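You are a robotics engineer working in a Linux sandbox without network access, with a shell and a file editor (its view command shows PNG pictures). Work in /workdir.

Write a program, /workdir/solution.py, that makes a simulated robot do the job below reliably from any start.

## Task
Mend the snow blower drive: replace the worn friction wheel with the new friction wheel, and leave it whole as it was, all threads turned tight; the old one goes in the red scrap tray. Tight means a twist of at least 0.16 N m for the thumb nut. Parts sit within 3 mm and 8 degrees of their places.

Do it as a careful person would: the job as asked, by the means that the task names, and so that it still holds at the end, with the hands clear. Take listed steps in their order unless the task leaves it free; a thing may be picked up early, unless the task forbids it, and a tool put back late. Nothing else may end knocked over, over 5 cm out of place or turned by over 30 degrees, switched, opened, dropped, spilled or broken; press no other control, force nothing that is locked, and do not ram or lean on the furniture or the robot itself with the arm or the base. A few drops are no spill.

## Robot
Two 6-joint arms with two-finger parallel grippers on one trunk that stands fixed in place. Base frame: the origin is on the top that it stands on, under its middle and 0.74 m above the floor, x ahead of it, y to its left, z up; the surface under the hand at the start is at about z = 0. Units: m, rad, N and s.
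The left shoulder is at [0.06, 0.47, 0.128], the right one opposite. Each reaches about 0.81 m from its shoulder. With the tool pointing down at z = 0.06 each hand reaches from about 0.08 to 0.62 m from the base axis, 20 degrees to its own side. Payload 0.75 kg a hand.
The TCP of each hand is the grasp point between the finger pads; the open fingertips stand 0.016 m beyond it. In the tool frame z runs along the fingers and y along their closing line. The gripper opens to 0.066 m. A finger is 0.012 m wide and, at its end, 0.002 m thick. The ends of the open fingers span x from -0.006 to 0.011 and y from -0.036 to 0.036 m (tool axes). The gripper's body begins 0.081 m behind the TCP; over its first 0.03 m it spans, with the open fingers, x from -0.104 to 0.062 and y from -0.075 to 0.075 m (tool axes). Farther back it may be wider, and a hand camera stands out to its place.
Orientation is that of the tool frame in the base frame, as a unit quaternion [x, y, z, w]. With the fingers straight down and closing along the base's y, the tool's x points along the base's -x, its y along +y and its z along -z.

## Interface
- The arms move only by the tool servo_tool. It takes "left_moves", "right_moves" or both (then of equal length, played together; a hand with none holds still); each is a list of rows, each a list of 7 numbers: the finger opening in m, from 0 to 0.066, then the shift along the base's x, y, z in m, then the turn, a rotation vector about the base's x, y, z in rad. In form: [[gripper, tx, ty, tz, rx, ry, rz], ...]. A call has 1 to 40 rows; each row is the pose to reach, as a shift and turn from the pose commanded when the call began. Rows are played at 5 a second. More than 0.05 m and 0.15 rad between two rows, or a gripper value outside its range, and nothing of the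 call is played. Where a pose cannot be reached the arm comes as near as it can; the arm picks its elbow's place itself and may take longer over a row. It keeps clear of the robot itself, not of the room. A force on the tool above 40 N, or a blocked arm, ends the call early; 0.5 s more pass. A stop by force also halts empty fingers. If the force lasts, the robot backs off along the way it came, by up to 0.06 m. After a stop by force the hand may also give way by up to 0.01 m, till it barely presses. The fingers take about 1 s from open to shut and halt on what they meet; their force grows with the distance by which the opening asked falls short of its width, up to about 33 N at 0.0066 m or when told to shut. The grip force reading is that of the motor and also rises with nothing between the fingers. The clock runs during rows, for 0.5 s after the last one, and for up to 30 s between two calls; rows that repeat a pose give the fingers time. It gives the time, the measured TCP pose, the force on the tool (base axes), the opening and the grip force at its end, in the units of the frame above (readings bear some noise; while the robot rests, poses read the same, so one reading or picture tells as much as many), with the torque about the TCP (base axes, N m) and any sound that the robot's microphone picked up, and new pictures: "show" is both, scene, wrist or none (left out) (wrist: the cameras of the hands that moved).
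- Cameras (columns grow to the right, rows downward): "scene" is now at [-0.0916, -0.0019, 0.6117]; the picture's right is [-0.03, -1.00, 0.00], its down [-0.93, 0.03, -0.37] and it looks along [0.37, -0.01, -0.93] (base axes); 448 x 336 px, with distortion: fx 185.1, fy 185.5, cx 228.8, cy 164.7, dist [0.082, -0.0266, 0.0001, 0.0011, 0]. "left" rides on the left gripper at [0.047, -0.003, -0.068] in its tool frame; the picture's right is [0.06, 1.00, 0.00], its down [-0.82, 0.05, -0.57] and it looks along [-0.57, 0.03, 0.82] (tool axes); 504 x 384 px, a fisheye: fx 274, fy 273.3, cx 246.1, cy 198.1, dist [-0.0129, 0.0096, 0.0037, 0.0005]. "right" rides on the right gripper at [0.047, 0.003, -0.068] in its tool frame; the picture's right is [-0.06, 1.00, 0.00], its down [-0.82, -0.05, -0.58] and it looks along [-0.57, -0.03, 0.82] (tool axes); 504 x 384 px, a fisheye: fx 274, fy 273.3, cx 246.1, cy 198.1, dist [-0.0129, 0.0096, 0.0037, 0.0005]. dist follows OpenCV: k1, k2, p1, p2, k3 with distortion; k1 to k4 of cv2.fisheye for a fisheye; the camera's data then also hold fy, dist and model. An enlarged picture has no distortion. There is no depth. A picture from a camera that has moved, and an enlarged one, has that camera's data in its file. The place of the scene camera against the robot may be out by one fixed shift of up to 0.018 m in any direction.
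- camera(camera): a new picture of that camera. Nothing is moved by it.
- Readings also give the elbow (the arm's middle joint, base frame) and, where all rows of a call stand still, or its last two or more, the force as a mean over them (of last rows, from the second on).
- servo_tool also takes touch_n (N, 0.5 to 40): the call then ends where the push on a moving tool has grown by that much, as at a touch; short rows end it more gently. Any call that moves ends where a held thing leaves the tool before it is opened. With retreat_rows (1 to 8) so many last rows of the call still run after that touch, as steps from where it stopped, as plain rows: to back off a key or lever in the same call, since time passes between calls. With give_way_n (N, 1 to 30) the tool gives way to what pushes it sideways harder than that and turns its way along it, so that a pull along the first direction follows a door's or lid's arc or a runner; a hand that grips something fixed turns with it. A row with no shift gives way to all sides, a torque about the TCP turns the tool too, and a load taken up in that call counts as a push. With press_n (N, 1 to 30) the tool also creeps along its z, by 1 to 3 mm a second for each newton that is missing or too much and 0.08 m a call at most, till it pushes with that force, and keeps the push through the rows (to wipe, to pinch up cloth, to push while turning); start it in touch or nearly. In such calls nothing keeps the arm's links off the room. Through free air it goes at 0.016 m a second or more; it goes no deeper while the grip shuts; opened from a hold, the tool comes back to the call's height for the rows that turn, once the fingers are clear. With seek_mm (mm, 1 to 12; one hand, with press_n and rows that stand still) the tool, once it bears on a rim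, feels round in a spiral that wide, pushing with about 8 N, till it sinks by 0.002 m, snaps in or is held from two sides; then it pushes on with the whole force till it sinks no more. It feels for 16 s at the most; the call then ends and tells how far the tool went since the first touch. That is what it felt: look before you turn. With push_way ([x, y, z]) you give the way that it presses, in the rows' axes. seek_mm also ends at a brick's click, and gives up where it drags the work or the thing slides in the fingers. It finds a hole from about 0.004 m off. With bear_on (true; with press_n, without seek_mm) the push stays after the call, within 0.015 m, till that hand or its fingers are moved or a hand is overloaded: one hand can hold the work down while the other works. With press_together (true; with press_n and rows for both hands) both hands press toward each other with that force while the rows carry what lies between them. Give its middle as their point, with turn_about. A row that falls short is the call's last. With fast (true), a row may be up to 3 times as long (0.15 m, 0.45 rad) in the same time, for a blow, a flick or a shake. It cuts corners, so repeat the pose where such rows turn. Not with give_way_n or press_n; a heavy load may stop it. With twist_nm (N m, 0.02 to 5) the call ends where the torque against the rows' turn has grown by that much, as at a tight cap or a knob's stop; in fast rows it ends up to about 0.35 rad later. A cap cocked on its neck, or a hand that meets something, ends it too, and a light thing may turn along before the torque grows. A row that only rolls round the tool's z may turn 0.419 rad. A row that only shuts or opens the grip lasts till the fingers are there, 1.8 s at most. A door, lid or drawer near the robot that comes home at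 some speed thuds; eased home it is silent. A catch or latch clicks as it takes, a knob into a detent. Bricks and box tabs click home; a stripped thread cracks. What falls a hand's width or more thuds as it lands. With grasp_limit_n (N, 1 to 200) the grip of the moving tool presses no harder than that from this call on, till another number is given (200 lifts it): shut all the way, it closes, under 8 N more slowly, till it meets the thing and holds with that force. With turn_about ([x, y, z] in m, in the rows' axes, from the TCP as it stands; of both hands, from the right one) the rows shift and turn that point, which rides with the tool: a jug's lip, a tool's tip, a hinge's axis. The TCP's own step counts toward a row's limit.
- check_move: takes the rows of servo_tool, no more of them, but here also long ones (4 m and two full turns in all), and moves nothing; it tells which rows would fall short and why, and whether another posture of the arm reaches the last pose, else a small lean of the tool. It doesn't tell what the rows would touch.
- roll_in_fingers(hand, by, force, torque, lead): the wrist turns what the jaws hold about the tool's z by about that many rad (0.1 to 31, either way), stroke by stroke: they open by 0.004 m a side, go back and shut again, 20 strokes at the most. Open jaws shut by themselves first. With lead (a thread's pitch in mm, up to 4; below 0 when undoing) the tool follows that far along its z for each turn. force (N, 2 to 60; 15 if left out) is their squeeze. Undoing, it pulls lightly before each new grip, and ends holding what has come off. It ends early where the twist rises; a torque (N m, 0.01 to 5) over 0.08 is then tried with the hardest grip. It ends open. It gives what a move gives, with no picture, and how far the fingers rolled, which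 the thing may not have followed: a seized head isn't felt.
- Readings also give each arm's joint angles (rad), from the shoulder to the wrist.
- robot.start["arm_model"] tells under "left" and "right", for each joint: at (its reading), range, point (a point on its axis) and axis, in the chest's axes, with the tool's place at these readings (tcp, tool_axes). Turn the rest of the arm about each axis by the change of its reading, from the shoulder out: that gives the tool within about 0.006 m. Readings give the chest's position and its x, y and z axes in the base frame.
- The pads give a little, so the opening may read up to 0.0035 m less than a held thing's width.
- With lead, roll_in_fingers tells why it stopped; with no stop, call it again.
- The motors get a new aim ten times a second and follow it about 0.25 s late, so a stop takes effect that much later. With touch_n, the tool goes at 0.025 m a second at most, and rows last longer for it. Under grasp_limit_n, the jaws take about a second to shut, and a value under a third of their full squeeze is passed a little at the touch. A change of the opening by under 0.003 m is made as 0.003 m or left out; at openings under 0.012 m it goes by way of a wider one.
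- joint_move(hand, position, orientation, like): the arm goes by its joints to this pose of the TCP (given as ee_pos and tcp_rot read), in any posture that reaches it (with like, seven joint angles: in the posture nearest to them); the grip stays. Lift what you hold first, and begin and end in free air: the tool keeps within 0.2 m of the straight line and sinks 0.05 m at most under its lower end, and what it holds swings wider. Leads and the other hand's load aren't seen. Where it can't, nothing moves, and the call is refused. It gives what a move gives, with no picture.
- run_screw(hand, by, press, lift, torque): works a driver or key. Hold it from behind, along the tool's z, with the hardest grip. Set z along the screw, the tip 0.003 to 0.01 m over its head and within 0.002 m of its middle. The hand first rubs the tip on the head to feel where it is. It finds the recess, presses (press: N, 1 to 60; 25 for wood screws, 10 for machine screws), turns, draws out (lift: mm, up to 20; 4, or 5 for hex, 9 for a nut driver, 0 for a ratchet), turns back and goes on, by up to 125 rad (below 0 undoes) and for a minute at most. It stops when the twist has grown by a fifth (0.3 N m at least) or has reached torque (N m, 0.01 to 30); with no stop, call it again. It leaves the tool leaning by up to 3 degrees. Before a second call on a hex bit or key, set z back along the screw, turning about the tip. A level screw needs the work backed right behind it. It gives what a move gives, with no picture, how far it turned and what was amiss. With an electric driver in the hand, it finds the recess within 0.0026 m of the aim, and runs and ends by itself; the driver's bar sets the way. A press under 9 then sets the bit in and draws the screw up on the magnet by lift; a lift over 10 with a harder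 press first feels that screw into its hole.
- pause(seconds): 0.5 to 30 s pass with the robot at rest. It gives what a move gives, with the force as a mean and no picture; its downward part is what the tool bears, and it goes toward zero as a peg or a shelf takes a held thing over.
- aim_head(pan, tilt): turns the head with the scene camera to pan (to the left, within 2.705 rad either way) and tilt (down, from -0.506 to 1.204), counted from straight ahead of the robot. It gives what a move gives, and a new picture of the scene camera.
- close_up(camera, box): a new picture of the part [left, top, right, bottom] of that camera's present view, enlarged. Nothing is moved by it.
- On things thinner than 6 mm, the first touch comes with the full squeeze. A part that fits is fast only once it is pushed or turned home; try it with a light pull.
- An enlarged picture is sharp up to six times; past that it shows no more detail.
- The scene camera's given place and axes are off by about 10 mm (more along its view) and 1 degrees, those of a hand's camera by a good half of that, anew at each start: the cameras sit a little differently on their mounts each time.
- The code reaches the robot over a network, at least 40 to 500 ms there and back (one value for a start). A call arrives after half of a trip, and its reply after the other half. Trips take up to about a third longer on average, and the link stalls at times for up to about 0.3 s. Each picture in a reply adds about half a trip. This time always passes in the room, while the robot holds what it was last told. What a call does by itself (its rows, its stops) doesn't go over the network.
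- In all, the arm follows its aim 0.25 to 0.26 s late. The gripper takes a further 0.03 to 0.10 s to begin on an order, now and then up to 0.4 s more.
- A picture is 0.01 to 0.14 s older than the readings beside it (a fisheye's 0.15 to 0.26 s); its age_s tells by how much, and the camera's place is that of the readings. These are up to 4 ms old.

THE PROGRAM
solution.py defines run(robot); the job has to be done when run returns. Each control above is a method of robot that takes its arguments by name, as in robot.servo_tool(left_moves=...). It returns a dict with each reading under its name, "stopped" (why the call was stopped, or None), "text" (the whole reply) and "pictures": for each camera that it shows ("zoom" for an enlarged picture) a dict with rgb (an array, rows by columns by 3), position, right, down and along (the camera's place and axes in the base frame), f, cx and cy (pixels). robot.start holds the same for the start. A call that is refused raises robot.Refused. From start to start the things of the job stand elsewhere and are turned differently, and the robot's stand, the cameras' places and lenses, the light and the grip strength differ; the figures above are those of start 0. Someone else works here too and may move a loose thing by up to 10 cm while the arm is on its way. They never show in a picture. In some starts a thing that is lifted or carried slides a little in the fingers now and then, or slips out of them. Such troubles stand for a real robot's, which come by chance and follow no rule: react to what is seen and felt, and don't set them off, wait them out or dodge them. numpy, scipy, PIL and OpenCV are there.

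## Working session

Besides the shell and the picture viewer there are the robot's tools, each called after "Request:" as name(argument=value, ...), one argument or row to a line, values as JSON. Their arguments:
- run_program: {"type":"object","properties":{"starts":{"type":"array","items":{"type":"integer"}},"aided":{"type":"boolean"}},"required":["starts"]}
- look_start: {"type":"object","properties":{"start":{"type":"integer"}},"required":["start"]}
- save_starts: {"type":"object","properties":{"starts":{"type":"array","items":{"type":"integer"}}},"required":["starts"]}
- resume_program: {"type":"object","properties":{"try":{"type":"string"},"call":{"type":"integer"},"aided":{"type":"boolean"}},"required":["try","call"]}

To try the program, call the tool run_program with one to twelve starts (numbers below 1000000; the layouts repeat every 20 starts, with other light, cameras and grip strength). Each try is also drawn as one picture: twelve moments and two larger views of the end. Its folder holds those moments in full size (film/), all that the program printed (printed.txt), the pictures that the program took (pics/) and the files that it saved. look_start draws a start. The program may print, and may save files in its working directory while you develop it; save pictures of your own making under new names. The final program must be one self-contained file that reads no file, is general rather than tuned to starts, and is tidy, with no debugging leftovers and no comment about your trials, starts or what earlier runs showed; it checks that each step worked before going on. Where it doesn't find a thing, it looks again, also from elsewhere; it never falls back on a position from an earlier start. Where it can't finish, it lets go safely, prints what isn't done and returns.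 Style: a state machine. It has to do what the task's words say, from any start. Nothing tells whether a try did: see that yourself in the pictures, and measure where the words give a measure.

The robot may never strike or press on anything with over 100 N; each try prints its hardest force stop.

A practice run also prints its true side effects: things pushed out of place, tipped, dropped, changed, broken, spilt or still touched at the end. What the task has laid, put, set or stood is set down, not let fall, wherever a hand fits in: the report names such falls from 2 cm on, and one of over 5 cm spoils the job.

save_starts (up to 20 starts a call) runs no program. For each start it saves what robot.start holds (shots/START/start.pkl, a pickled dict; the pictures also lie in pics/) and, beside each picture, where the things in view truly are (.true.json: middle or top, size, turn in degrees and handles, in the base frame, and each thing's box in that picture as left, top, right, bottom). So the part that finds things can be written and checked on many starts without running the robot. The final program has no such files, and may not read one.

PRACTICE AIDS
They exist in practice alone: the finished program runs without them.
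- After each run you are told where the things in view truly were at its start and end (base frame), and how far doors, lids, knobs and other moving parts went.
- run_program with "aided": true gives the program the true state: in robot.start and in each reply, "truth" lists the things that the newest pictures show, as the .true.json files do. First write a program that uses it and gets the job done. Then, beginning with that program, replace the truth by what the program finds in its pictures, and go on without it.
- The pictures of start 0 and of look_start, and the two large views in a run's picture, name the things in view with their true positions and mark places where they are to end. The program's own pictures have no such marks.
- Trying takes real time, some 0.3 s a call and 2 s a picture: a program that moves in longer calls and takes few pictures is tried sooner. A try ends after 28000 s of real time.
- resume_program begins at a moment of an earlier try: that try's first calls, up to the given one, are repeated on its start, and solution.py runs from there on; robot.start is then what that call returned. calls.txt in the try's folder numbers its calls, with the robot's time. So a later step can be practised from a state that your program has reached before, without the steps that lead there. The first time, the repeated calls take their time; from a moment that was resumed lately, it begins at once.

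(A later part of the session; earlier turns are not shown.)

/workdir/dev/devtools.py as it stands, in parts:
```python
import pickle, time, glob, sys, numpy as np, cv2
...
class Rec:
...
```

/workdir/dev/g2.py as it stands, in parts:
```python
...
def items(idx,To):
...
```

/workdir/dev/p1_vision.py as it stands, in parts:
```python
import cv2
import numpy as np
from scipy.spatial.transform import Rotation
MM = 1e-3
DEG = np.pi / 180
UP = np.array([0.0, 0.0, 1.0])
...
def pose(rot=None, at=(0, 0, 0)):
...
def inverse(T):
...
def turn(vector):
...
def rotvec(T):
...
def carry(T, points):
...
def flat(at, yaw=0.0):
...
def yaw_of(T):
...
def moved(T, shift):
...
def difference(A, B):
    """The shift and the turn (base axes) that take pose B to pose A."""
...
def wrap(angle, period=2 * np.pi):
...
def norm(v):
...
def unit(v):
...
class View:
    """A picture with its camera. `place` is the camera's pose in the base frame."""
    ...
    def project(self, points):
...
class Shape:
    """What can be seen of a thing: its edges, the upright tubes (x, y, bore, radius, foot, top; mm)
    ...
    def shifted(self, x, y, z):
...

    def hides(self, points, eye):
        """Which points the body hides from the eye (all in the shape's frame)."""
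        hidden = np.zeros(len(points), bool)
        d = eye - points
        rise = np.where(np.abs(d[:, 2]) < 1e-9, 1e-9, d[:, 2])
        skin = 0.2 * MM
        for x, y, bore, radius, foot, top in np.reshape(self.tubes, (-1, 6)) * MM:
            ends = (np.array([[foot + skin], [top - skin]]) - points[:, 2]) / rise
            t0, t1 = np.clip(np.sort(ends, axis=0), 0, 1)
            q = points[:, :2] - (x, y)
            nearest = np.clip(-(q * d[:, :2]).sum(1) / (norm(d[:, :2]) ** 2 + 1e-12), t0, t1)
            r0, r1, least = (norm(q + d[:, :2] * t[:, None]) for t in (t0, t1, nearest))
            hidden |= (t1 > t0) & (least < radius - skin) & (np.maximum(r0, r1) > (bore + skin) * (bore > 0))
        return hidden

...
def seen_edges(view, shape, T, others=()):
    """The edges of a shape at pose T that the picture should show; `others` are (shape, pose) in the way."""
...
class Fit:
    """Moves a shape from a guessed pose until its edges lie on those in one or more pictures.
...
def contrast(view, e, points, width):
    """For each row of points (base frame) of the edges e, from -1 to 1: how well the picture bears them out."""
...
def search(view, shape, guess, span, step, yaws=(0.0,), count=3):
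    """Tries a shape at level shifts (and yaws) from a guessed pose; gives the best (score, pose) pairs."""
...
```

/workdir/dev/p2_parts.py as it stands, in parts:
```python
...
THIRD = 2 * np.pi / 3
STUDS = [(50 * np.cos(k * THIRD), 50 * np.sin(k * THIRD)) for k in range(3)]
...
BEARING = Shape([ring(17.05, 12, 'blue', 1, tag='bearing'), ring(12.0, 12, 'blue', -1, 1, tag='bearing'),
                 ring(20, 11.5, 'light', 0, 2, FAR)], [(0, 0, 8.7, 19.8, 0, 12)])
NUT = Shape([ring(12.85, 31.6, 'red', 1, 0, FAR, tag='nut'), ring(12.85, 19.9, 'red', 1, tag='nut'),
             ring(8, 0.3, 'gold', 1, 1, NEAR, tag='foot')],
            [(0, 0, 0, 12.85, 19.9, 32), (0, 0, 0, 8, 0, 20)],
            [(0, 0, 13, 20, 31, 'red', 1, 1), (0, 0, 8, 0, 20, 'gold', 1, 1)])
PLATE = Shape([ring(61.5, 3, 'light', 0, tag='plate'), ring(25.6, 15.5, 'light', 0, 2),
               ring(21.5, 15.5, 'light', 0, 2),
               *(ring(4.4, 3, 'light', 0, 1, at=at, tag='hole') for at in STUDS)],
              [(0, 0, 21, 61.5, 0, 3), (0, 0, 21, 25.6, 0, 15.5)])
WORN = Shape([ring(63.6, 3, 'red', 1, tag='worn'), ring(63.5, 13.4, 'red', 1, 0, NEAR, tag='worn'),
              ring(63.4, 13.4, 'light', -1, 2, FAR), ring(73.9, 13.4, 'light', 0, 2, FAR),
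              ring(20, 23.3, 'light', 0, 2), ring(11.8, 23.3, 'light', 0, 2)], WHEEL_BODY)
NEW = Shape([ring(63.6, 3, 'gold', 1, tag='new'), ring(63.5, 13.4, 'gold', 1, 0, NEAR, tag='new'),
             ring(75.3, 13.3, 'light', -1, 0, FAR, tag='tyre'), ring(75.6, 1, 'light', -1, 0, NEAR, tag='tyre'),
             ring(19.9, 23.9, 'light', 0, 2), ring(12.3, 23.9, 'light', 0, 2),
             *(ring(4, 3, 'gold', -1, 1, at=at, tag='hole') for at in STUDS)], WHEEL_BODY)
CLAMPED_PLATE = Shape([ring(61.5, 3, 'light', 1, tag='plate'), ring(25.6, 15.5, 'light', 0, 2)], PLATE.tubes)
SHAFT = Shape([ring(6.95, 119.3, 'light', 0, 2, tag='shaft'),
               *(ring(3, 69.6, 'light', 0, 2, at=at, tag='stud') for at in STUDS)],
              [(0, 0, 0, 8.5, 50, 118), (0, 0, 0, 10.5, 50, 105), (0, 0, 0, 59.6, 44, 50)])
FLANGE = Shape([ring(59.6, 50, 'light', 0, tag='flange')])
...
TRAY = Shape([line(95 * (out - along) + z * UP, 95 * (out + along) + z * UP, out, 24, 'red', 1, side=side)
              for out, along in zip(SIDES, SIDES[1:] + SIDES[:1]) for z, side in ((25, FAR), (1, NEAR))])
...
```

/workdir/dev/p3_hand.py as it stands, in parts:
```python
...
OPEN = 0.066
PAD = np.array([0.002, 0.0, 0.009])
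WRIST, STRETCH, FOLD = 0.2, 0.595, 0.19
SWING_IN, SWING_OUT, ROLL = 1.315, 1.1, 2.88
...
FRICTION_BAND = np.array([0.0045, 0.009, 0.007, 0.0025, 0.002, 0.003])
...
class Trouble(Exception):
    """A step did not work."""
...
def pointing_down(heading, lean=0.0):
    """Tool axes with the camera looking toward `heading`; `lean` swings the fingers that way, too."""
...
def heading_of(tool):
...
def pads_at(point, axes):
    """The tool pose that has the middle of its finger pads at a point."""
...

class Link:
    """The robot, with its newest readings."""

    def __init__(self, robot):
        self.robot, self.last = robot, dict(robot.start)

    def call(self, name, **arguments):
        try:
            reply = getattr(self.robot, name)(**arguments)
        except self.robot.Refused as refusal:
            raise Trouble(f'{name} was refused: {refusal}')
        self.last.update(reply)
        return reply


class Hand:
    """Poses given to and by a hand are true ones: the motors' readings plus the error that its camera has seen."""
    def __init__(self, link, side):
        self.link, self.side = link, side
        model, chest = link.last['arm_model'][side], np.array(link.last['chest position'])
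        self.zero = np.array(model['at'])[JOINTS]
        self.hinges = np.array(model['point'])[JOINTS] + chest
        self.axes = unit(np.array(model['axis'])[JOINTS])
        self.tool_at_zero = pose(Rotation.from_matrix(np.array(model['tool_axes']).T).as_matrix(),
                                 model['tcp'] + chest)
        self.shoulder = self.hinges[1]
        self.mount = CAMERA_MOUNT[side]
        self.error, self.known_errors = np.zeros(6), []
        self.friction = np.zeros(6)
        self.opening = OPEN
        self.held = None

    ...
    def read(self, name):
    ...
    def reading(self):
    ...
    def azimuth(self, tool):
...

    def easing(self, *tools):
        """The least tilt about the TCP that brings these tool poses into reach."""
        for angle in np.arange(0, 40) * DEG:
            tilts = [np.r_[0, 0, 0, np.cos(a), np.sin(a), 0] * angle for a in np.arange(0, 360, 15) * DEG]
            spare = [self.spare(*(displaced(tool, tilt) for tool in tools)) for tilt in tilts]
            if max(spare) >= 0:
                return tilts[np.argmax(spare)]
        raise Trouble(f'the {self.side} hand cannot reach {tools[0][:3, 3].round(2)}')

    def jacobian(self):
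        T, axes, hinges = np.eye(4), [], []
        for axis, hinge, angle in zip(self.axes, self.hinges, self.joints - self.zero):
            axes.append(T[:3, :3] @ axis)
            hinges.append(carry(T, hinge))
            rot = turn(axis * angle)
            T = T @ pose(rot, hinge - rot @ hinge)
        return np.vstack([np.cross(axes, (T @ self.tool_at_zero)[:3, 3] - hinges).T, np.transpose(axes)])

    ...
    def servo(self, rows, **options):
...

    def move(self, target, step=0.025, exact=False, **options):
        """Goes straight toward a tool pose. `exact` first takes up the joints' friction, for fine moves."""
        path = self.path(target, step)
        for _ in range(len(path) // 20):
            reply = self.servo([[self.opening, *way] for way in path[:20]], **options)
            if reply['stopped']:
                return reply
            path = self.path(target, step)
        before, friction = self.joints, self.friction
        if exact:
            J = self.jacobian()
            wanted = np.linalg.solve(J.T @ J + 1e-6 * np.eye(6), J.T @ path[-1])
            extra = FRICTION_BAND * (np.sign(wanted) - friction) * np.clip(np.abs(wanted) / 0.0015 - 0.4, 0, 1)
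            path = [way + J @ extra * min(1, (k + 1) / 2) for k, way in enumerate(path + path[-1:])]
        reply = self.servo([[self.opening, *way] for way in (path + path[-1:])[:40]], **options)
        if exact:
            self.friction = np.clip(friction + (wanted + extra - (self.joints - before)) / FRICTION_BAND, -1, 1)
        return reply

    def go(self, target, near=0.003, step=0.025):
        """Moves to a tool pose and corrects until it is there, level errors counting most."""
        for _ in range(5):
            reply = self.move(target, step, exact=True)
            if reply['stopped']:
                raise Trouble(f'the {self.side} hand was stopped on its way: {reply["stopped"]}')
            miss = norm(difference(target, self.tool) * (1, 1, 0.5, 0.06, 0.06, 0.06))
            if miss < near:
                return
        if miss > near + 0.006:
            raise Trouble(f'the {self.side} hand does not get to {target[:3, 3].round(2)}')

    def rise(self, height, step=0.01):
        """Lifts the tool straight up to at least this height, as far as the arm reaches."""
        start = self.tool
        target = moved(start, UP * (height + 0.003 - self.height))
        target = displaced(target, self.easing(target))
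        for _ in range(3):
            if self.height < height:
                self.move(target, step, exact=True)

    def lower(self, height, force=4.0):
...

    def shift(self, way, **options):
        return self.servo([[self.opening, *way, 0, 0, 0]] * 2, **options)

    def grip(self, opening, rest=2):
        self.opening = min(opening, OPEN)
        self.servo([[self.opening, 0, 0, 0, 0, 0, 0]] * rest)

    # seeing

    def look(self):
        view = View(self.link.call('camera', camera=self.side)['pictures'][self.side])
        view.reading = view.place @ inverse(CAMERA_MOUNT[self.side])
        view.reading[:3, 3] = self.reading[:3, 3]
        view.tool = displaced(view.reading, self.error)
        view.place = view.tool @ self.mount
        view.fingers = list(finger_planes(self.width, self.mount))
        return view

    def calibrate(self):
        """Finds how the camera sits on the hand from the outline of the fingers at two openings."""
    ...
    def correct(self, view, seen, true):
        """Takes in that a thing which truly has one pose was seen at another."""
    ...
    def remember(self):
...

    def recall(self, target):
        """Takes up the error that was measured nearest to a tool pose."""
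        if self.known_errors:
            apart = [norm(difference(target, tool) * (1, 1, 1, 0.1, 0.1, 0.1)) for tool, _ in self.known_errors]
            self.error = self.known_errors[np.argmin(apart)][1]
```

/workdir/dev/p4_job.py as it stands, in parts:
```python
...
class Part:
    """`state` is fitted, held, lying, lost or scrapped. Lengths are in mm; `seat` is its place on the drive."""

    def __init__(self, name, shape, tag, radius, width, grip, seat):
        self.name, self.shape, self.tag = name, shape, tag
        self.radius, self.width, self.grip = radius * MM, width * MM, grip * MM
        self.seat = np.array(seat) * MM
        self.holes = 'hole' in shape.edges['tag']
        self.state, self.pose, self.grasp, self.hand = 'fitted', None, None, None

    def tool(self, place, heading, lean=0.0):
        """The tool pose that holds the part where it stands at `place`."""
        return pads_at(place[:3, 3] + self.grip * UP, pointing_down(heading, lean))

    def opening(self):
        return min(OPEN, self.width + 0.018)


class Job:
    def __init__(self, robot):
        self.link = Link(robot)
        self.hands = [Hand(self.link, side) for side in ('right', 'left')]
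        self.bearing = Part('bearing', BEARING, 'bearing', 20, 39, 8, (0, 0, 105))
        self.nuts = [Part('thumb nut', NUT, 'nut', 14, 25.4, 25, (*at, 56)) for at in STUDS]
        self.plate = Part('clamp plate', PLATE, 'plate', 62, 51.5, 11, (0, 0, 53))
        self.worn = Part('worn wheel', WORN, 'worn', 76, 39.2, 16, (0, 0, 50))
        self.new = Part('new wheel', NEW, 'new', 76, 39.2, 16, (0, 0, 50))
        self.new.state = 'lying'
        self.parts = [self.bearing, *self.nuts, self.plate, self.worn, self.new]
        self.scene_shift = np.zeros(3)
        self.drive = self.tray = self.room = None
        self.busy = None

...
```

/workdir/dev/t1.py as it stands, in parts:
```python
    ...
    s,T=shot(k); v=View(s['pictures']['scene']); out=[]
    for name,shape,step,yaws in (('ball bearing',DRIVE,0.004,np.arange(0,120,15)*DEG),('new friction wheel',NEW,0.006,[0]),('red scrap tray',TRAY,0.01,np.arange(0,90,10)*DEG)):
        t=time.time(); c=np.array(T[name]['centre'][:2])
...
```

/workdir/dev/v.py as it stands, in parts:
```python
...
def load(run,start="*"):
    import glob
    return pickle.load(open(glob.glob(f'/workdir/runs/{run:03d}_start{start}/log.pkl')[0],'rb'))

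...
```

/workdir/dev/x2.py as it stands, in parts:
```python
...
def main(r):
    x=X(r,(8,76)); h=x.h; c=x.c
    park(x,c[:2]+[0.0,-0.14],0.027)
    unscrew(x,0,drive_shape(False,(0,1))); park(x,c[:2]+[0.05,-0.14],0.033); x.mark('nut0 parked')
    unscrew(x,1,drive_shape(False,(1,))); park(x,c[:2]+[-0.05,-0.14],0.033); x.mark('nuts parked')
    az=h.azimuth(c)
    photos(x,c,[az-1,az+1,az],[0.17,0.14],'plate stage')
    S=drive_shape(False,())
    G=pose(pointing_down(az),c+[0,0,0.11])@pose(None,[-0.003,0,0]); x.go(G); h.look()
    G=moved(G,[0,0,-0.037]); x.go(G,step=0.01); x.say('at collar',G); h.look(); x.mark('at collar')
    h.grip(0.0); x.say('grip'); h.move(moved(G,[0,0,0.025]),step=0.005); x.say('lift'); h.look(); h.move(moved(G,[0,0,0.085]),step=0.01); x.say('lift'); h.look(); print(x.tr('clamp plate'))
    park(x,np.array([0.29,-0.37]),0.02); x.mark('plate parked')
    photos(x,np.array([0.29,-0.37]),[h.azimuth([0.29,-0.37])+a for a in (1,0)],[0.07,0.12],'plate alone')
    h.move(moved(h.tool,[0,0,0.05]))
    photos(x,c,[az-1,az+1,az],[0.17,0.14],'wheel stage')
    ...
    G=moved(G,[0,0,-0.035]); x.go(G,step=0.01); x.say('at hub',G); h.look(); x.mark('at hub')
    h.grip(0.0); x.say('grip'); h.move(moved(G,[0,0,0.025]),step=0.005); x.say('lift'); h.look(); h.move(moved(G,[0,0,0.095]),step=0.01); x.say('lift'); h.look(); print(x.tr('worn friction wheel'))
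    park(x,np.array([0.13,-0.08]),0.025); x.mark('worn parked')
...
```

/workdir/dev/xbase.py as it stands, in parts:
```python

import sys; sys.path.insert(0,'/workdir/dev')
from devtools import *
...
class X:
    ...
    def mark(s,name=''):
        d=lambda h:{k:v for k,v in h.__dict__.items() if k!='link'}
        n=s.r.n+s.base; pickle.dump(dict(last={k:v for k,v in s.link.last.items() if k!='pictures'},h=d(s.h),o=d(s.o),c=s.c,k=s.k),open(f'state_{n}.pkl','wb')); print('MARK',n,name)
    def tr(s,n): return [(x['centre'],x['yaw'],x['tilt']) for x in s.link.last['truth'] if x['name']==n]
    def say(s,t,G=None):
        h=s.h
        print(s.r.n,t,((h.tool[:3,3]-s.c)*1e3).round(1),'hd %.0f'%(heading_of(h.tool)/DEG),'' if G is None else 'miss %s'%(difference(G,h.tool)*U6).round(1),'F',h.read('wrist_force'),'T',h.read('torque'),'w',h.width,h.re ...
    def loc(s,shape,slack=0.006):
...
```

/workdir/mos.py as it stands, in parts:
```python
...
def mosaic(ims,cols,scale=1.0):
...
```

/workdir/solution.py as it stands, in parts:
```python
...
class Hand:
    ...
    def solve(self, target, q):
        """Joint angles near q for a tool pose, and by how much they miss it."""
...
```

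View /workdir/pics/m.png

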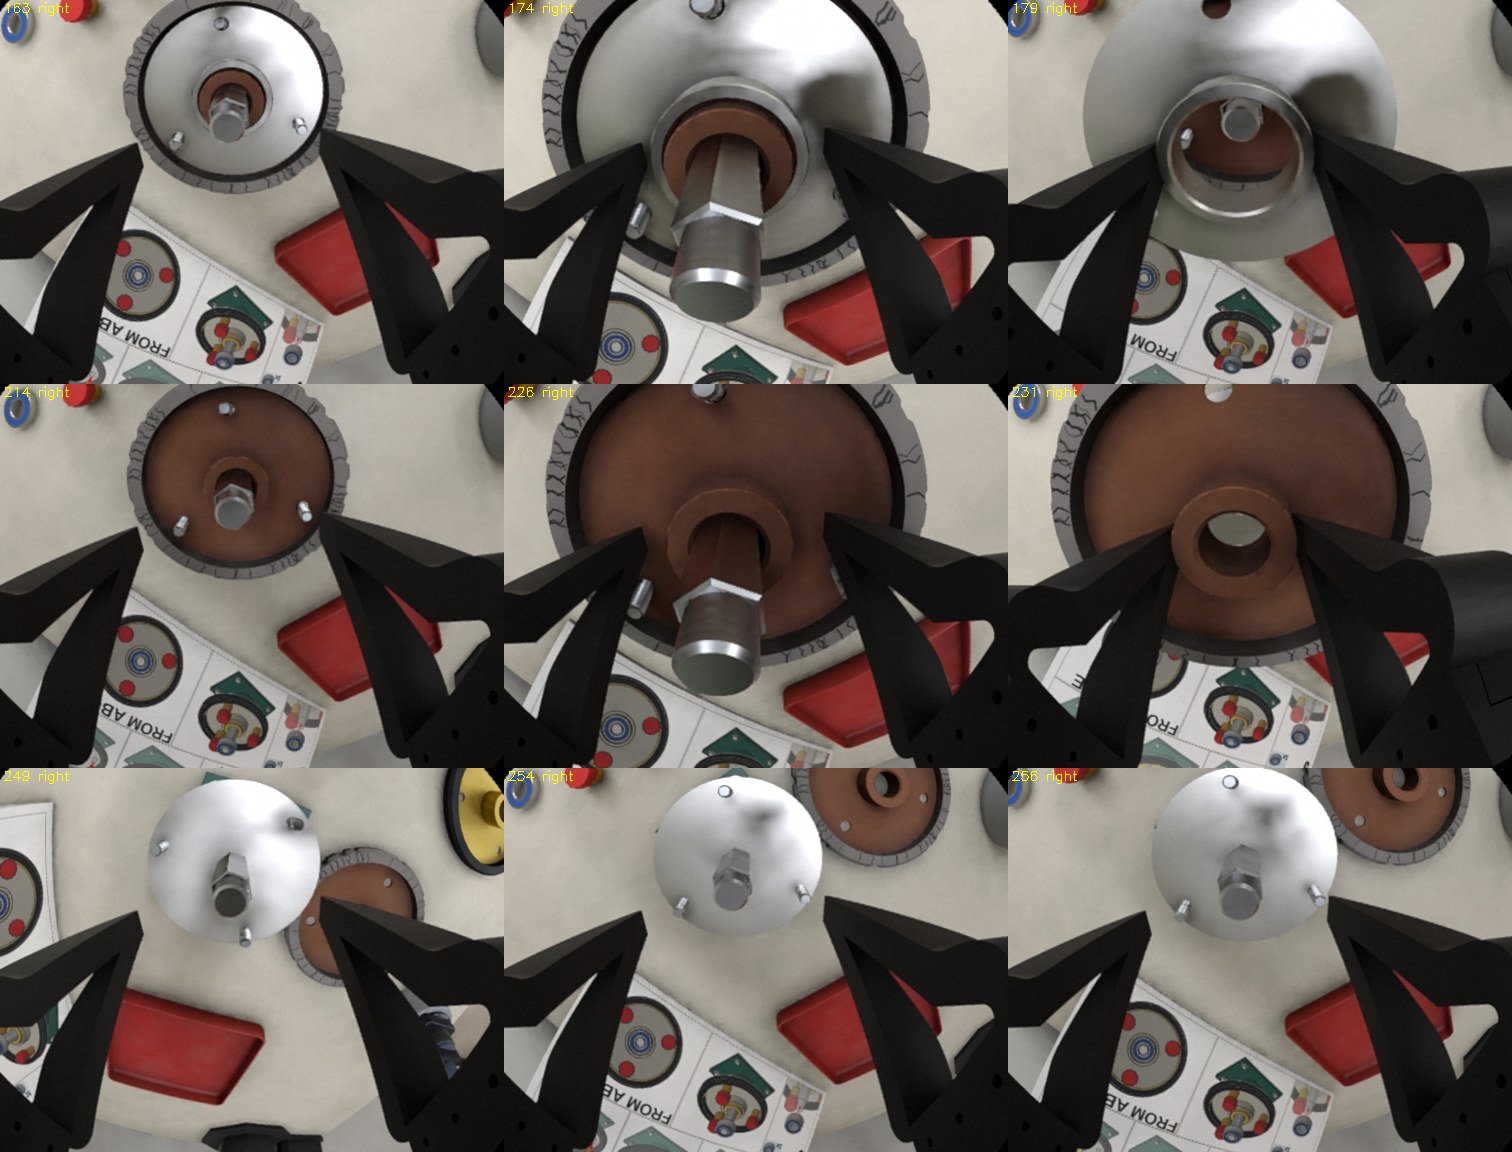

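```bash
cd /workdir/dev; df -h /workdir | tail -1
python3 - <<'E'
import re
p=open('p1_vision.py').read()
p=p.replace('''    def hides(self, points, eye):''','''    def without(self, tag):
        return Shape([self.edges[self.edges['tag'] != tag]], self.tubes, self.posts)

    def hides(self, points, eye):''')
p=p.replace('''import cv2
import numpy as np''','''from collections import Counter
from enum import Enum

import cv2
import numpy as np''')
p+='''

def turn_to_holes(view, shape, T):
    """The pose T of a disc with three holes, turned so that they lie where the picture shows them."""
    holes = shape.edges[shape.edges['tag'] == 'hole']
    turned = [T @ flat((0, 0, 0), yaw) for yaw in np.arange(-60, 60, 1.5) * DEG]
    scores = []
    for place in turned:
        e = holes.copy()
        e['out'] = e['out'] @ place[:3, :3].T
        scores.append(contrast(view, e, carry(place, e['at'])[None], 1.2 * MM)[0])
    return turned[np.argmax(scores)]
'''
open('p1_vision.py','w').write(p)

p=open('p3_hand.py').read()
p=p.replace('PAD = np.array([0.002, 0.0, 0.009])','PAD = np.array([0.0015, 0.0, 0.009])')
a=p.index('    def easing('); b=p.index('    def jacobian(')
p=p[:a]+'''    def eased(self, tool, about=None):
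        """The tool pose, tilted as little as it takes about a point (the pads) to bring it into reach."""
        about = carry(tool, PAD) if about is None else about
        for angle in np.arange(0, 45) * DEG:
            tilts = [turn([angle * np.cos(a), angle * np.sin(a), 0]) for a in np.arange(0, 360, 15) * DEG]
            best = max((pose(tilt, about - tilt @ about) @ tool for tilt in tilts), key=self.spare)
            if self.spare(best) >= 0:
                return best
        raise Trouble(f'the {self.side} hand cannot reach {tool[:3, 3].round(2)}')

'''+p[b:]
a=p.index('    def move('); b=p.index('    # seeing')
p=p[:a]+'''    def move(self, target, step=0.025, exact=False, **options):
        """Goes straight toward a tool pose. `exact` first takes up the joints' friction, for fine moves."""
        path, leg = self.path(target, step), max(8, int(0.1 / step))
        for _ in range(len(path) // leg):
            if len(path) > leg + 2:
                reply = self.servo([[self.opening, *way] for way in path[:leg]], **options)
                if reply['stopped']:
                    return reply
                path = self.path(target, step)
        before, friction = self.joints, self.friction
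        if exact:
            J = self.jacobian()
            wanted = np.linalg.solve(J.T @ J + 1e-6 * np.eye(6), J.T @ path[-1])
            extra = FRICTION_BAND * (np.sign(wanted) - friction) * np.clip(np.abs(wanted) / 0.0015 - 0.4, 0, 1)
            path = [way + J @ extra * min(1, (k + 1) / 4) for k, way in enumerate(path + path[-1:] * 3)]
            path = path[:max(4, len(path) - 3)]
        reply = self.servo([[self.opening, *way] for way in (path + path[-1:])[:40]], **options)
        if exact:
            self.friction = np.clip(friction + (wanted + extra - (self.joints - before)) / FRICTION_BAND, -1, 1)
        return reply

    def go(self, target, near=0.003, step=0.025):
        """Moves to a tool pose and corrects until it is there, level errors counting most."""
        for _ in range(5):
            reply = self.move(target, step, exact=True)
            if reply['stopped']:
                raise Trouble(f'the {self.side} hand was stopped on its way: {reply["stopped"]}')
            miss = norm(difference(target, self.tool) * (1, 1, 0.5, 0.05, 0.05, 0.05))
            if miss < near:
                break
        note('go', self, target, _)
        if miss > near + 0.006:
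            raise Trouble(f'the {self.side} hand does not get to {target[:3, 3].round(2)}')

    def rise(self, height, step=0.01):
        """Lifts the tool straight up to at least this height, as far as the arm reaches."""
        if self.height < height:
            target = self.eased(moved(self.tool, UP * (height + 0.004 - self.height)))
            for _ in range(4):
                if self.height < height:
                    self.move(target, step, exact=True)

    def lower(self, target, force=4.0):
        """Goes down toward a tool pose until the tool bears on something; gives whether it does."""
        touched = np.inf
        for _ in range(10):
            reply = self.move(target, 0.004, touch_n=force)
            note('lower', self, target)
            if not reply['stopped'] and self.height < target[2, 3] + 0.003:
                return False
            if touched - self.height < 0.0012:
                break
            touched = self.height
        return True

    def shift(self, way, **options):
        return self.servo([[self.opening, *way, 0, 0, 0]] * 2, **options)

    def grip(self, opening, rest=2):
        self.opening = min(opening, OPEN)
        self.servo([[self.opening, 0, 0, 0, 0, 0, 0]] * rest)

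    def spin(self, angle, first=(), lift=0.0, step=0.4, **options):
        """Plays the rows `first`, rolls the wrist (anticlockwise from above) and then lifts the tool."""
        rows = [np.array(row, float) for row in first] or [np.r_[self.opening, np.zeros(6)]]
        start, axis = rows[-1], unit(self.sag - self.reading[:3, 2])
        self.opening = start[0]
        for share in np.linspace(0, 1, int(abs(angle) / step) + 2)[1:]:
            rows.append(np.r_[start[:4], rotvec(turn(axis * angle * share) @ turn(start[4:]))])
        return self.servo(rows + [rows[-1] + (0, 0, 0, lift, 0, 0, 0)] * 2, **options)

    def spin_true(self, angle):
        """Rolls the wrist in free air and learns from its wobble how far the tool hangs off its aim."""
        before = -self.reading[:3, 2]
        self.spin(angle)
        wobble = -self.reading[:3, 2] - before
        self.sag += np.linalg.lstsq(turn(before * angle) - np.eye(3), wobble, rcond=1e-3)[0]
        self.sag *= min(1, 0.05 / (norm(self.sag) + 1e-9))
        note('sag', self, wobble)

    def putting(self, place, heading, period=None):
        """The tool pose that sets what is held upright at a place, turned by whole periods toward a heading."""
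        yaw = wrap(heading - heading_of(place @ inverse(self.held.grasp)))
        yaw -= wrap(yaw, period) if period else 0
        return place @ flat((0, 0, 0), yaw) @ inverse(self.held.grasp)

'''+p[b:]
p=p.replace('''        self.friction = np.zeros(6)
''','''        self.friction, self.sag = np.zeros(6), np.zeros(3)
''')
a=p.index('    def recall(')
p=p[:a]+'''    def recall(self, target):
        """Takes up the error that was measured nearest to a tool pose, turned with the shoulder."""
        if self.known_errors:
            tool, error = min(self.known_errors, key=lambda known: apart(target, known[0]))
            self.error = (error.reshape(2, 3) @ turn(UP * (self.azimuth(tool) - self.azimuth(target)))).ravel()

    def knows(self, target):
        return any(apart(target, tool) < 0.03 for tool, _ in self.known_errors)
'''
p=p.replace('''class Link:''','''def apart(A, B):
    return norm(difference(A, B) * (1, 1, 1, 0.1, 0.1, 0.1))


class Link:''')
open('p3_hand.py','w').write(p)
E
cat > p4_bench.py <<'E'


# ---------------------------------------------------------------- the table, as the scene camera shows it

CELL = 0.005
GRID = np.stack(np.meshgrid(np.arange(-0.1, 0.7, CELL), np.arange(-0.75, 0.75, CELL), [0.0]), -1)[:, :, 0]


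def cell(point):
    index = np.round((point[:2] - GRID[0, 0, :2]) / CELL).astype(int)[::-1]
    return tuple(np.clip(index, 0, np.array(GRID.shape[:2]) - 1))


def distance_to(mask):
    return cv2.distanceTransform((~mask).astype(np.uint8), cv2.DIST_L2, 5) * CELL


def clutter(view):
    """Which cells of the table show anything but a plain surface."""
    image = np.log(cv2.GaussianBlur(view.rgb.astype(np.float32), (0, 0), 0.8) + 20)
    slope = np.hypot(cv2.Sobel(image, -1, 1, 0), cv2.Sobel(image, -1, 0, 1)).max(-1) / 8
    uv = view.project(GRID).astype(np.float32)
    return cv2.remap(slope, uv[..., 0], uv[..., 1], cv2.INTER_LINEAR, borderValue=1) > 0.035


def covered(view, at, radius, height):
    """Which cells of the table an upright cylinder hides."""
    eye = view.place[:3, 3]
    return np.any([norm((GRID + (eye - GRID) * z / eye[2] - at)[..., :2]) < radius
                   for z in np.linspace(0, height, 6)], axis=0)


def level(T, z):
    return flat((T[0, 3], T[1, 3], z), yaw_of(T))


# ---------------------------------------------------------------- what is known of the things

CLEAR = 0.135
STROKE = 50 * DEG


class Part:
    """`state` is fitted, held, lying, lost or scrapped. Lengths are given in mm: `width` is where the fingers
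    take it, `grip` the height of their pads on it, `seat` its place on the drive."""

    def __init__(self, name, shape, tag, radius, width, grip, seat):
        self.name, self.shape, self.tag = name, shape, tag
        self.radius, self.width, self.grip = radius * MM, width * MM, grip * MM
        self.seat = np.array(seat) * MM
        self.opening = min(OPEN, self.width + 0.018)
        self.holes = 'hole' in shape.edges['tag']
        self.state, self.pose, self.grasp = 'fitted', None, None
        self.raised, self.tight = 0.0, False

    def tool(self, place, heading, lean=0.0):
        """The tool pose that holds the part where it stands at `place`."""
        return pads_at(place[:3, 3] + self.grip * UP, pointing_down(heading, lean))


class Bench:
    """Where the things are, how to find them and how a hand gets to them."""

    def __init__(self, robot):
        self.link = Link(robot)
        self.hands = [Hand(self.link, side) for side in ('right', 'left')]
        self.bearing = Part('bearing', BEARING, 'bearing', 20, 39, 7, (0, 0, 105))
        self.nuts = [Part('thumb nut', NUT, 'nut', 14, 25.4, 26, (*at, 56)) for at in STUDS]
        self.plate = Part('clamp plate', PLATE, 'plate', 62, 51.5, 11.5, (0, 0, 53))
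        self.worn = Part('worn wheel', WORN, 'worn', 76, 39.2, 16, (0, 0, 50))
        self.new = Part('new wheel', NEW, 'new', 76, 39.2, 16, (0, 0, 50))
        self.new.state = 'lying'
        self.parts = [self.bearing, *self.nuts, self.plate, self.worn, self.new]
        self.scene_shift = np.zeros(3)
        self.drive = self.tray = self.room = None
        self.busy = None

    # the drive

    def seat(self, part):
        return self.drive @ flat(part.seat + part.raised * UP)

    def drive_shape(self):
        shape = SHAFT
        if self.worn.state != 'fitted' and self.new.state != 'fitted':
            shape = shape + FLANGE
        for part in self.parts:
            if part.state == 'fitted':
                own = CLAMPED_PLATE if part is self.plate else part.shape.without('hole')
                shape = shape + own.shifted(*(part.seat + part.raised * UP) / MM)
        return shape

    def sight_drive(self, hand, view=None):
        """Learns the hand's error from how its camera sees the drive."""
        view = view or hand.look()
        others = [(hand.held.shape, view.tool @ hand.held.grasp)] if hand.held else []
        for slack in (0.005, 0.012):
            fit = Fit(view, self.drive_shape(), self.drive, slack * np.array([0.6, 0.6, 0.6, 3, 3, 3]),
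                      pose(None, view.tool[:3, 3]), slack, others)
            note('drive', hand, view, fit)
            if fit.share() > 0.7:
                break
        if fit.share() < 0.55:
            raise Trouble('the drive does not look as it should')
        hand.correct(view, fit.pose, self.drive)
        hand.remember()
        return fit

    def meet_drive(self, hand):
        """A hand's first look at the drive, whose place only the scene camera has given so far."""
        view, shape = self.look_at(hand, self.drive[:3, 3] + 0.09 * UP, 0.1), self.drive_shape()
        found = search(view, shape, self.drive, 0.06, 0.003, np.arange(-20, 21, 5) * DEG)
        fit = max((Fit(view, shape, T, [0.01, 0.01, 0.01, 0.05, 0.05, 0.08], slack=0.01) for _, T in found),
                  key=Fit.share)
        note('meet', hand, view, fit)
        if fit.share() < 0.55 or fit.share('nut') < 0.5:
            raise Trouble('the hand camera does not find the drive')
        if not any(other.known_errors for other in self.hands):
            place = self.level_on(hand, view, fit.pose, 0)
            self.scene_shift += (place - self.drive)[:3, 3]
            self.drive = place
        else:
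            hand.correct(view, fit.pose, self.drive)
        hand.remember()

    def level_on(self, hand, view, seen, z):
        """Learns the hand's tilt and height from a thing that stands level at z; gives the thing's pose."""
        tilt, tcp = turn(np.cross(seen[:3, 2], UP)), view.tool[:3, 3]
        place = level(pose(tilt, tcp - tilt @ tcp) @ seen, z)
        hand.correct(view, seen, place)
        return place

    # the scene camera

    def scene(self):
        view = View(self.link.call('camera', camera='scene')['pictures']['scene'])
        view.place = moved(view.place, self.scene_shift)
        return view

    def scan(self, shape, step, yaws, least, what):
        """Finds a thing anywhere on the table; turns the head if it is not seen."""
        for pan in (0.0, -0.6, 0.6):
            if abs(self.link.last['head pan, tilt'][0] - pan) > 0.1:
                self.link.call('aim_head', pan=pan, tilt=1.2)
            view = self.scene()
            score, T = search(view, shape, flat((0.25, pan / 2, 0)), 0.45, step, yaws, 1)[0]
            note('scan', what, score, T)
            if score > least:
                return level(Fit(view, shape, T, [0.01, 0.01, 1e-4, 1e-4, 1e-4, 0.1], slack=0.008).pose, 0)
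        raise Trouble(f'the {what} is not to be seen')

    def scan_tray(self):
        self.tray = self.scan(TRAY, 0.01, np.arange(0, 90, 10) * DEG, 0.6, 'scrap tray')

    def map_room(self):
        """How far each cell of the table is from its edge or any thing, and from things that may be tall."""
        view = self.scene()
        marks = clutter(view) & ~covered(view, self.new.pose[:3, 3], 0.1, 0.02)
        known = covered(view, self.tray[:3, 3], 0.145, 0.025) | covered(view, self.drive[:3, 3], 0.095, 0.1)
        dense = cv2.blur((marks & ~known).astype(np.float32), (9, 9)) > 0.45
        _, patches = cv2.connectedComponents((distance_to(marks) > 0.012).astype(np.uint8))
        table = patches == np.argmax(np.bincount(patches[(patches > 0) & (norm(GRID - self.drive[:3, 3]) < 0.3)]))
        for hand in self.hands:
            beside = patches[cell(hand.shoulder + (0.22, 0, 0))]
            table |= (patches == beside) & (beside > 0)
        self.room = distance_to(~table) + 0.012, distance_to(dense)

    def free_spot(self, hand, part):
        """The free place nearest to the drive at which a hand can easily put a part down, if there is one."""
        low, tall = self.room
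        away = norm(GRID - self.drive[:3, 3])
        free = (low > part.radius + 0.035) & (tall > 0.125) & (away > max(0.17, part.radius + 0.13))
        for other in self.parts:
            if other.state == 'lying' and other is not part:
                free &= norm((GRID - other.pose[:3, 3])[..., :2]) > part.radius + other.radius + 0.04
        for point in GRID[free][np.argsort(away[free])]:
            tool = part.tool(flat(point), 0)
            if hand.spare(tool, moved(tool, CLEAR * UP)) > 0.04:
                return [flat(point)]
        return []

    # getting about

    def use(self, hand):
        """Makes way for a hand."""
        if self.busy not in (None, hand):
            self.rest(self.busy)
        self.busy = hand

    def rest(self, hand):
        hand.rise(0.17)
        hand.move(pose(pointing_down(0), hand.shoulder * (1, 1, 0) + (0.22, 0, 0.29)))

    def travel(self, hand, target, near=0.004):
        """Goes to a tool pose, or as near to its tilt as the arm reaches, by way of a safe height."""
        self.use(hand)
        safe = CLEAR + (max(0.016, norm(hand.held.grasp[:3, 3])) if hand.held else 0.016)
        way = difference(target, hand.tool)
        far = norm(way[:2]) > 0.03 or norm(way[3:]) > 0.3
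        if far:
            hand.rise(safe)
            hand.recall(target)
            if target[2, 3] < safe - 0.01:
                hand.go(hand.eased(moved(target, UP * (safe - target[2, 3]))), near=0.02)
        hand.go(hand.eased(target), near)

    def look_at(self, hand, point, distance, heading=None):
        """A picture taken with the fingers pointing at a point from a distance above it."""
        tool = pose(None, point + distance * UP)
        tool[:3, :3] = pointing_down(hand.azimuth(tool) if heading is None else heading)
        hand.opening = OPEN
        self.travel(hand, hand.eased(tool, about=point), near=0.01)
        return hand.look()

    def crowding(self, tool):
        """How near the gripper's long side comes to things that may be tall, from 0 to 1."""
        return max(0, 1 - self.room[1][cell(carry(tool, (-0.11, 0, -0.08)))] / 0.08)

    def effort(self, hand, part, place, heading, lean):
        """How awkward it is for a hand to hold a part at a place in this way; infinite if it cannot."""
        tool, offset = part.tool(place, heading, lean), (place - self.drive)[:2, 3]
        on_drive = norm(offset) < 0.08
        if on_drive and part in self.nuts and abs(wrap(heading - np.arctan2(*offset[::-1]), np.pi)) > STROKE:
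            return np.inf
        if on_drive and part.holes and abs(wrap(heading - yaw_of(place), THIRD)) > 30 * DEG:
            return np.inf
        spare = hand.spare(tool, moved(tool, UP * (CLEAR - place[2, 3] if on_drive else 0.04)))
        return np.inf if spare < 0 else abs(hand.roll(tool)) + 60 * max(0, 0.03 - spare) + 4 * self.crowding(tool)

    def plan(self, part, start, ends, hands=None):
        """Picks the hand and the least lean that take a part from its place to one of `ends(hand)`.
        Gives the hand, the end and its tool poses at both."""
        headings = np.arange(-180, 180, 10) * DEG
        choices = [(hand, end) for hand in hands or self.hands for end in ends(hand)]
        for size in np.arange(0, 36, 3) * DEG:
            options = []
            for (hand, end), lean in ((choice, lean) for choice in choices for lean in {size, -size}):
                locked = part.holes and end[2, 3] > 0.03
                later = headings + (yaw_of(end) - yaw_of(start)) * locked
                first, second = (np.array([self.effort(hand, part, place, heading, lean) for heading in choice])
                                 for place, choice in ((start, headings), (end, later)))
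                a, b = [np.argmin(first + second)] * 2 if locked else (np.argmin(first), np.argmin(second))
                if np.isfinite(first[a] + second[b]):
                    options.append((first[a] + second[b] + 4 * norm((end - start)[:2, 3]), hand, end,
                                    part.tool(start, headings[a], lean), part.tool(end, later[b], lean)))
            if options:
                note('plan', part, size, min(options, key=lambda option: option[0]))
                return min(options, key=lambda option: option[0])[1:]
        raise Trouble(f'no hand can move the {part.name}')

    # loose parts

    def see(self, hand, part, view=None):
        """Finds a part on the table, at or near its last place, with a hand's camera; gives whether it did."""
        view, round_shape = view or hand.look(), part.shape.without('hole')
        tilt = 0.03 if part.radius > 0.05 else 0.008
        spread = [0.006, 0.006, 0.003, tilt, tilt, 0.02]
        others = [other.pose for other in self.parts if other.state == 'lying' and other is not part]
        fits = [Fit(view, round_shape, part.pose, spread)]
        if fits[0].share() < 0.75:
            fits += [Fit(view, round_shape, T, spread)
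                     for _, T in search(view, round_shape, part.pose, 0.13, part.radius / 20 + 0.002, count=5)]
        fits = [fit for fit in fits if all(norm((fit.pose - T)[:2, 3]) > 0.02 for T in others)]
        fit = max(fits, key=lambda fit: fit.share() - norm((fit.pose - part.pose)[:2, 3]), default=None)
        note('see', hand, view, fit, part)
        if fit is None or fit.share() < 0.6:
            return False
        if part.holes:
            fit = Fit(view, part.shape, turn_to_holes(view, part.shape, fit.pose), spread, slack=0.002)
            note('holes', hand, view, fit, part)
        part.pose = self.level_on(hand, view, fit.pose, 0)
        return True

    def see_tray(self, hand):
        for _ in range(2):
            view = self.look_at(hand, self.tray[:3, 3], 0.17)
            found = search(view, TRAY, self.tray, 0.12, 0.006, np.arange(-20, 21, 5) * DEG)
            fit = max((Fit(view, TRAY, T, [0.01, 0.01, 0.004, 0.03, 0.03, 0.08]) for _, T in found), key=Fit.share)
            note('tray', hand, view, fit)
            if fit.share() > 0.6:
                self.tray = self.level_on(hand, view, fit.pose, 0)
                hand.remember()
                return
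            self.rest(hand)
            self.scan_tray()
        raise Trouble('the hand camera does not find the scrap tray')

    def see_held(self, hand):
        """Measures how the part lies in the fingers; gives the picture."""
        part, view = hand.held, hand.look()
        for slack in (0.003, 0.009):
            fit = Fit(view, part.shape, view.tool @ part.grasp, slack * np.array([0.6, 0.2, 0.5, 4, 12, 6]),
                      view.tool @ pose(None, PAD), slack)
            note('held', hand, view, fit, part)
            if fit.share() > 0.7:
                break
        if fit.share() < 0.45:
            raise Trouble(f'the {part.name} does not lie in the fingers as it should')
        part.grasp = inverse(view.tool) @ fit.pose
        return view
E
cat > p5_job.py <<'E'


# ---------------------------------------------------------------- handling the parts

PITCH, THREAD = 1.25 * MM, 7.6 * MM
NUT_OPEN = 0.035
TIGHTENING = 0.26
TRAY_FLOOR = 0.004


class Fitter(Bench):
    """Takes parts off the drive and puts them on."""

    def close_in(self, hand, tool):
        """Brings the open fingers down to a tool pose on the drive, looking on the way."""
        for height in (CLEAR + 0.02, max(tool[2, 3] + 0.022, 0.112)):
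            self.travel(hand, moved(tool, UP * (height - tool[2, 3])), near=0.002)
            self.sight_drive(hand)
        hand.go(tool, near=0.001, step=0.01)

    def clasp(self, hand, part, place):
        """Shuts the fingers on a part that stands at `place`."""
        grasp = inverse(hand.tool) @ place
        hand.grip(0.0)
        note('clasp', hand, part)
        if abs(hand.width - part.width) > 0.004:
            hand.grip(part.opening)
            raise Trouble(f'the fingers did not close on the {part.name}')
        grasp[:3, 3] -= (0, carry(grasp, part.grip * UP)[1], 0)
        hand.held, part.grasp, part.state = part, grasp, 'held'

    def release(self, hand, state, opening=None):
        """Takes the push off the part that was set down, and lets go of it."""
        part = hand.held
        hand.shift(0.002 * UP)
        hand.held, part.state = None, state
        hand.grip(opening or part.opening)
        note('release', hand, part)

    def lift_off(self, part, hand, tool):
        """Draws a part up off the shaft."""
        hand.opening = part.opening
        self.close_in(hand, tool)
        self.clasp(hand, part, self.seat(part))
        for height in (part.seat[2] + 0.025, CLEAR):
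            hand.rise(tool[2, 3] + height - part.seat[2], step=0.006)
        self.see_held(hand)

    def set_down(self, hand, place, heading):
        """Lowers the held part until it stands at a place, and lets go."""
        part = hand.held
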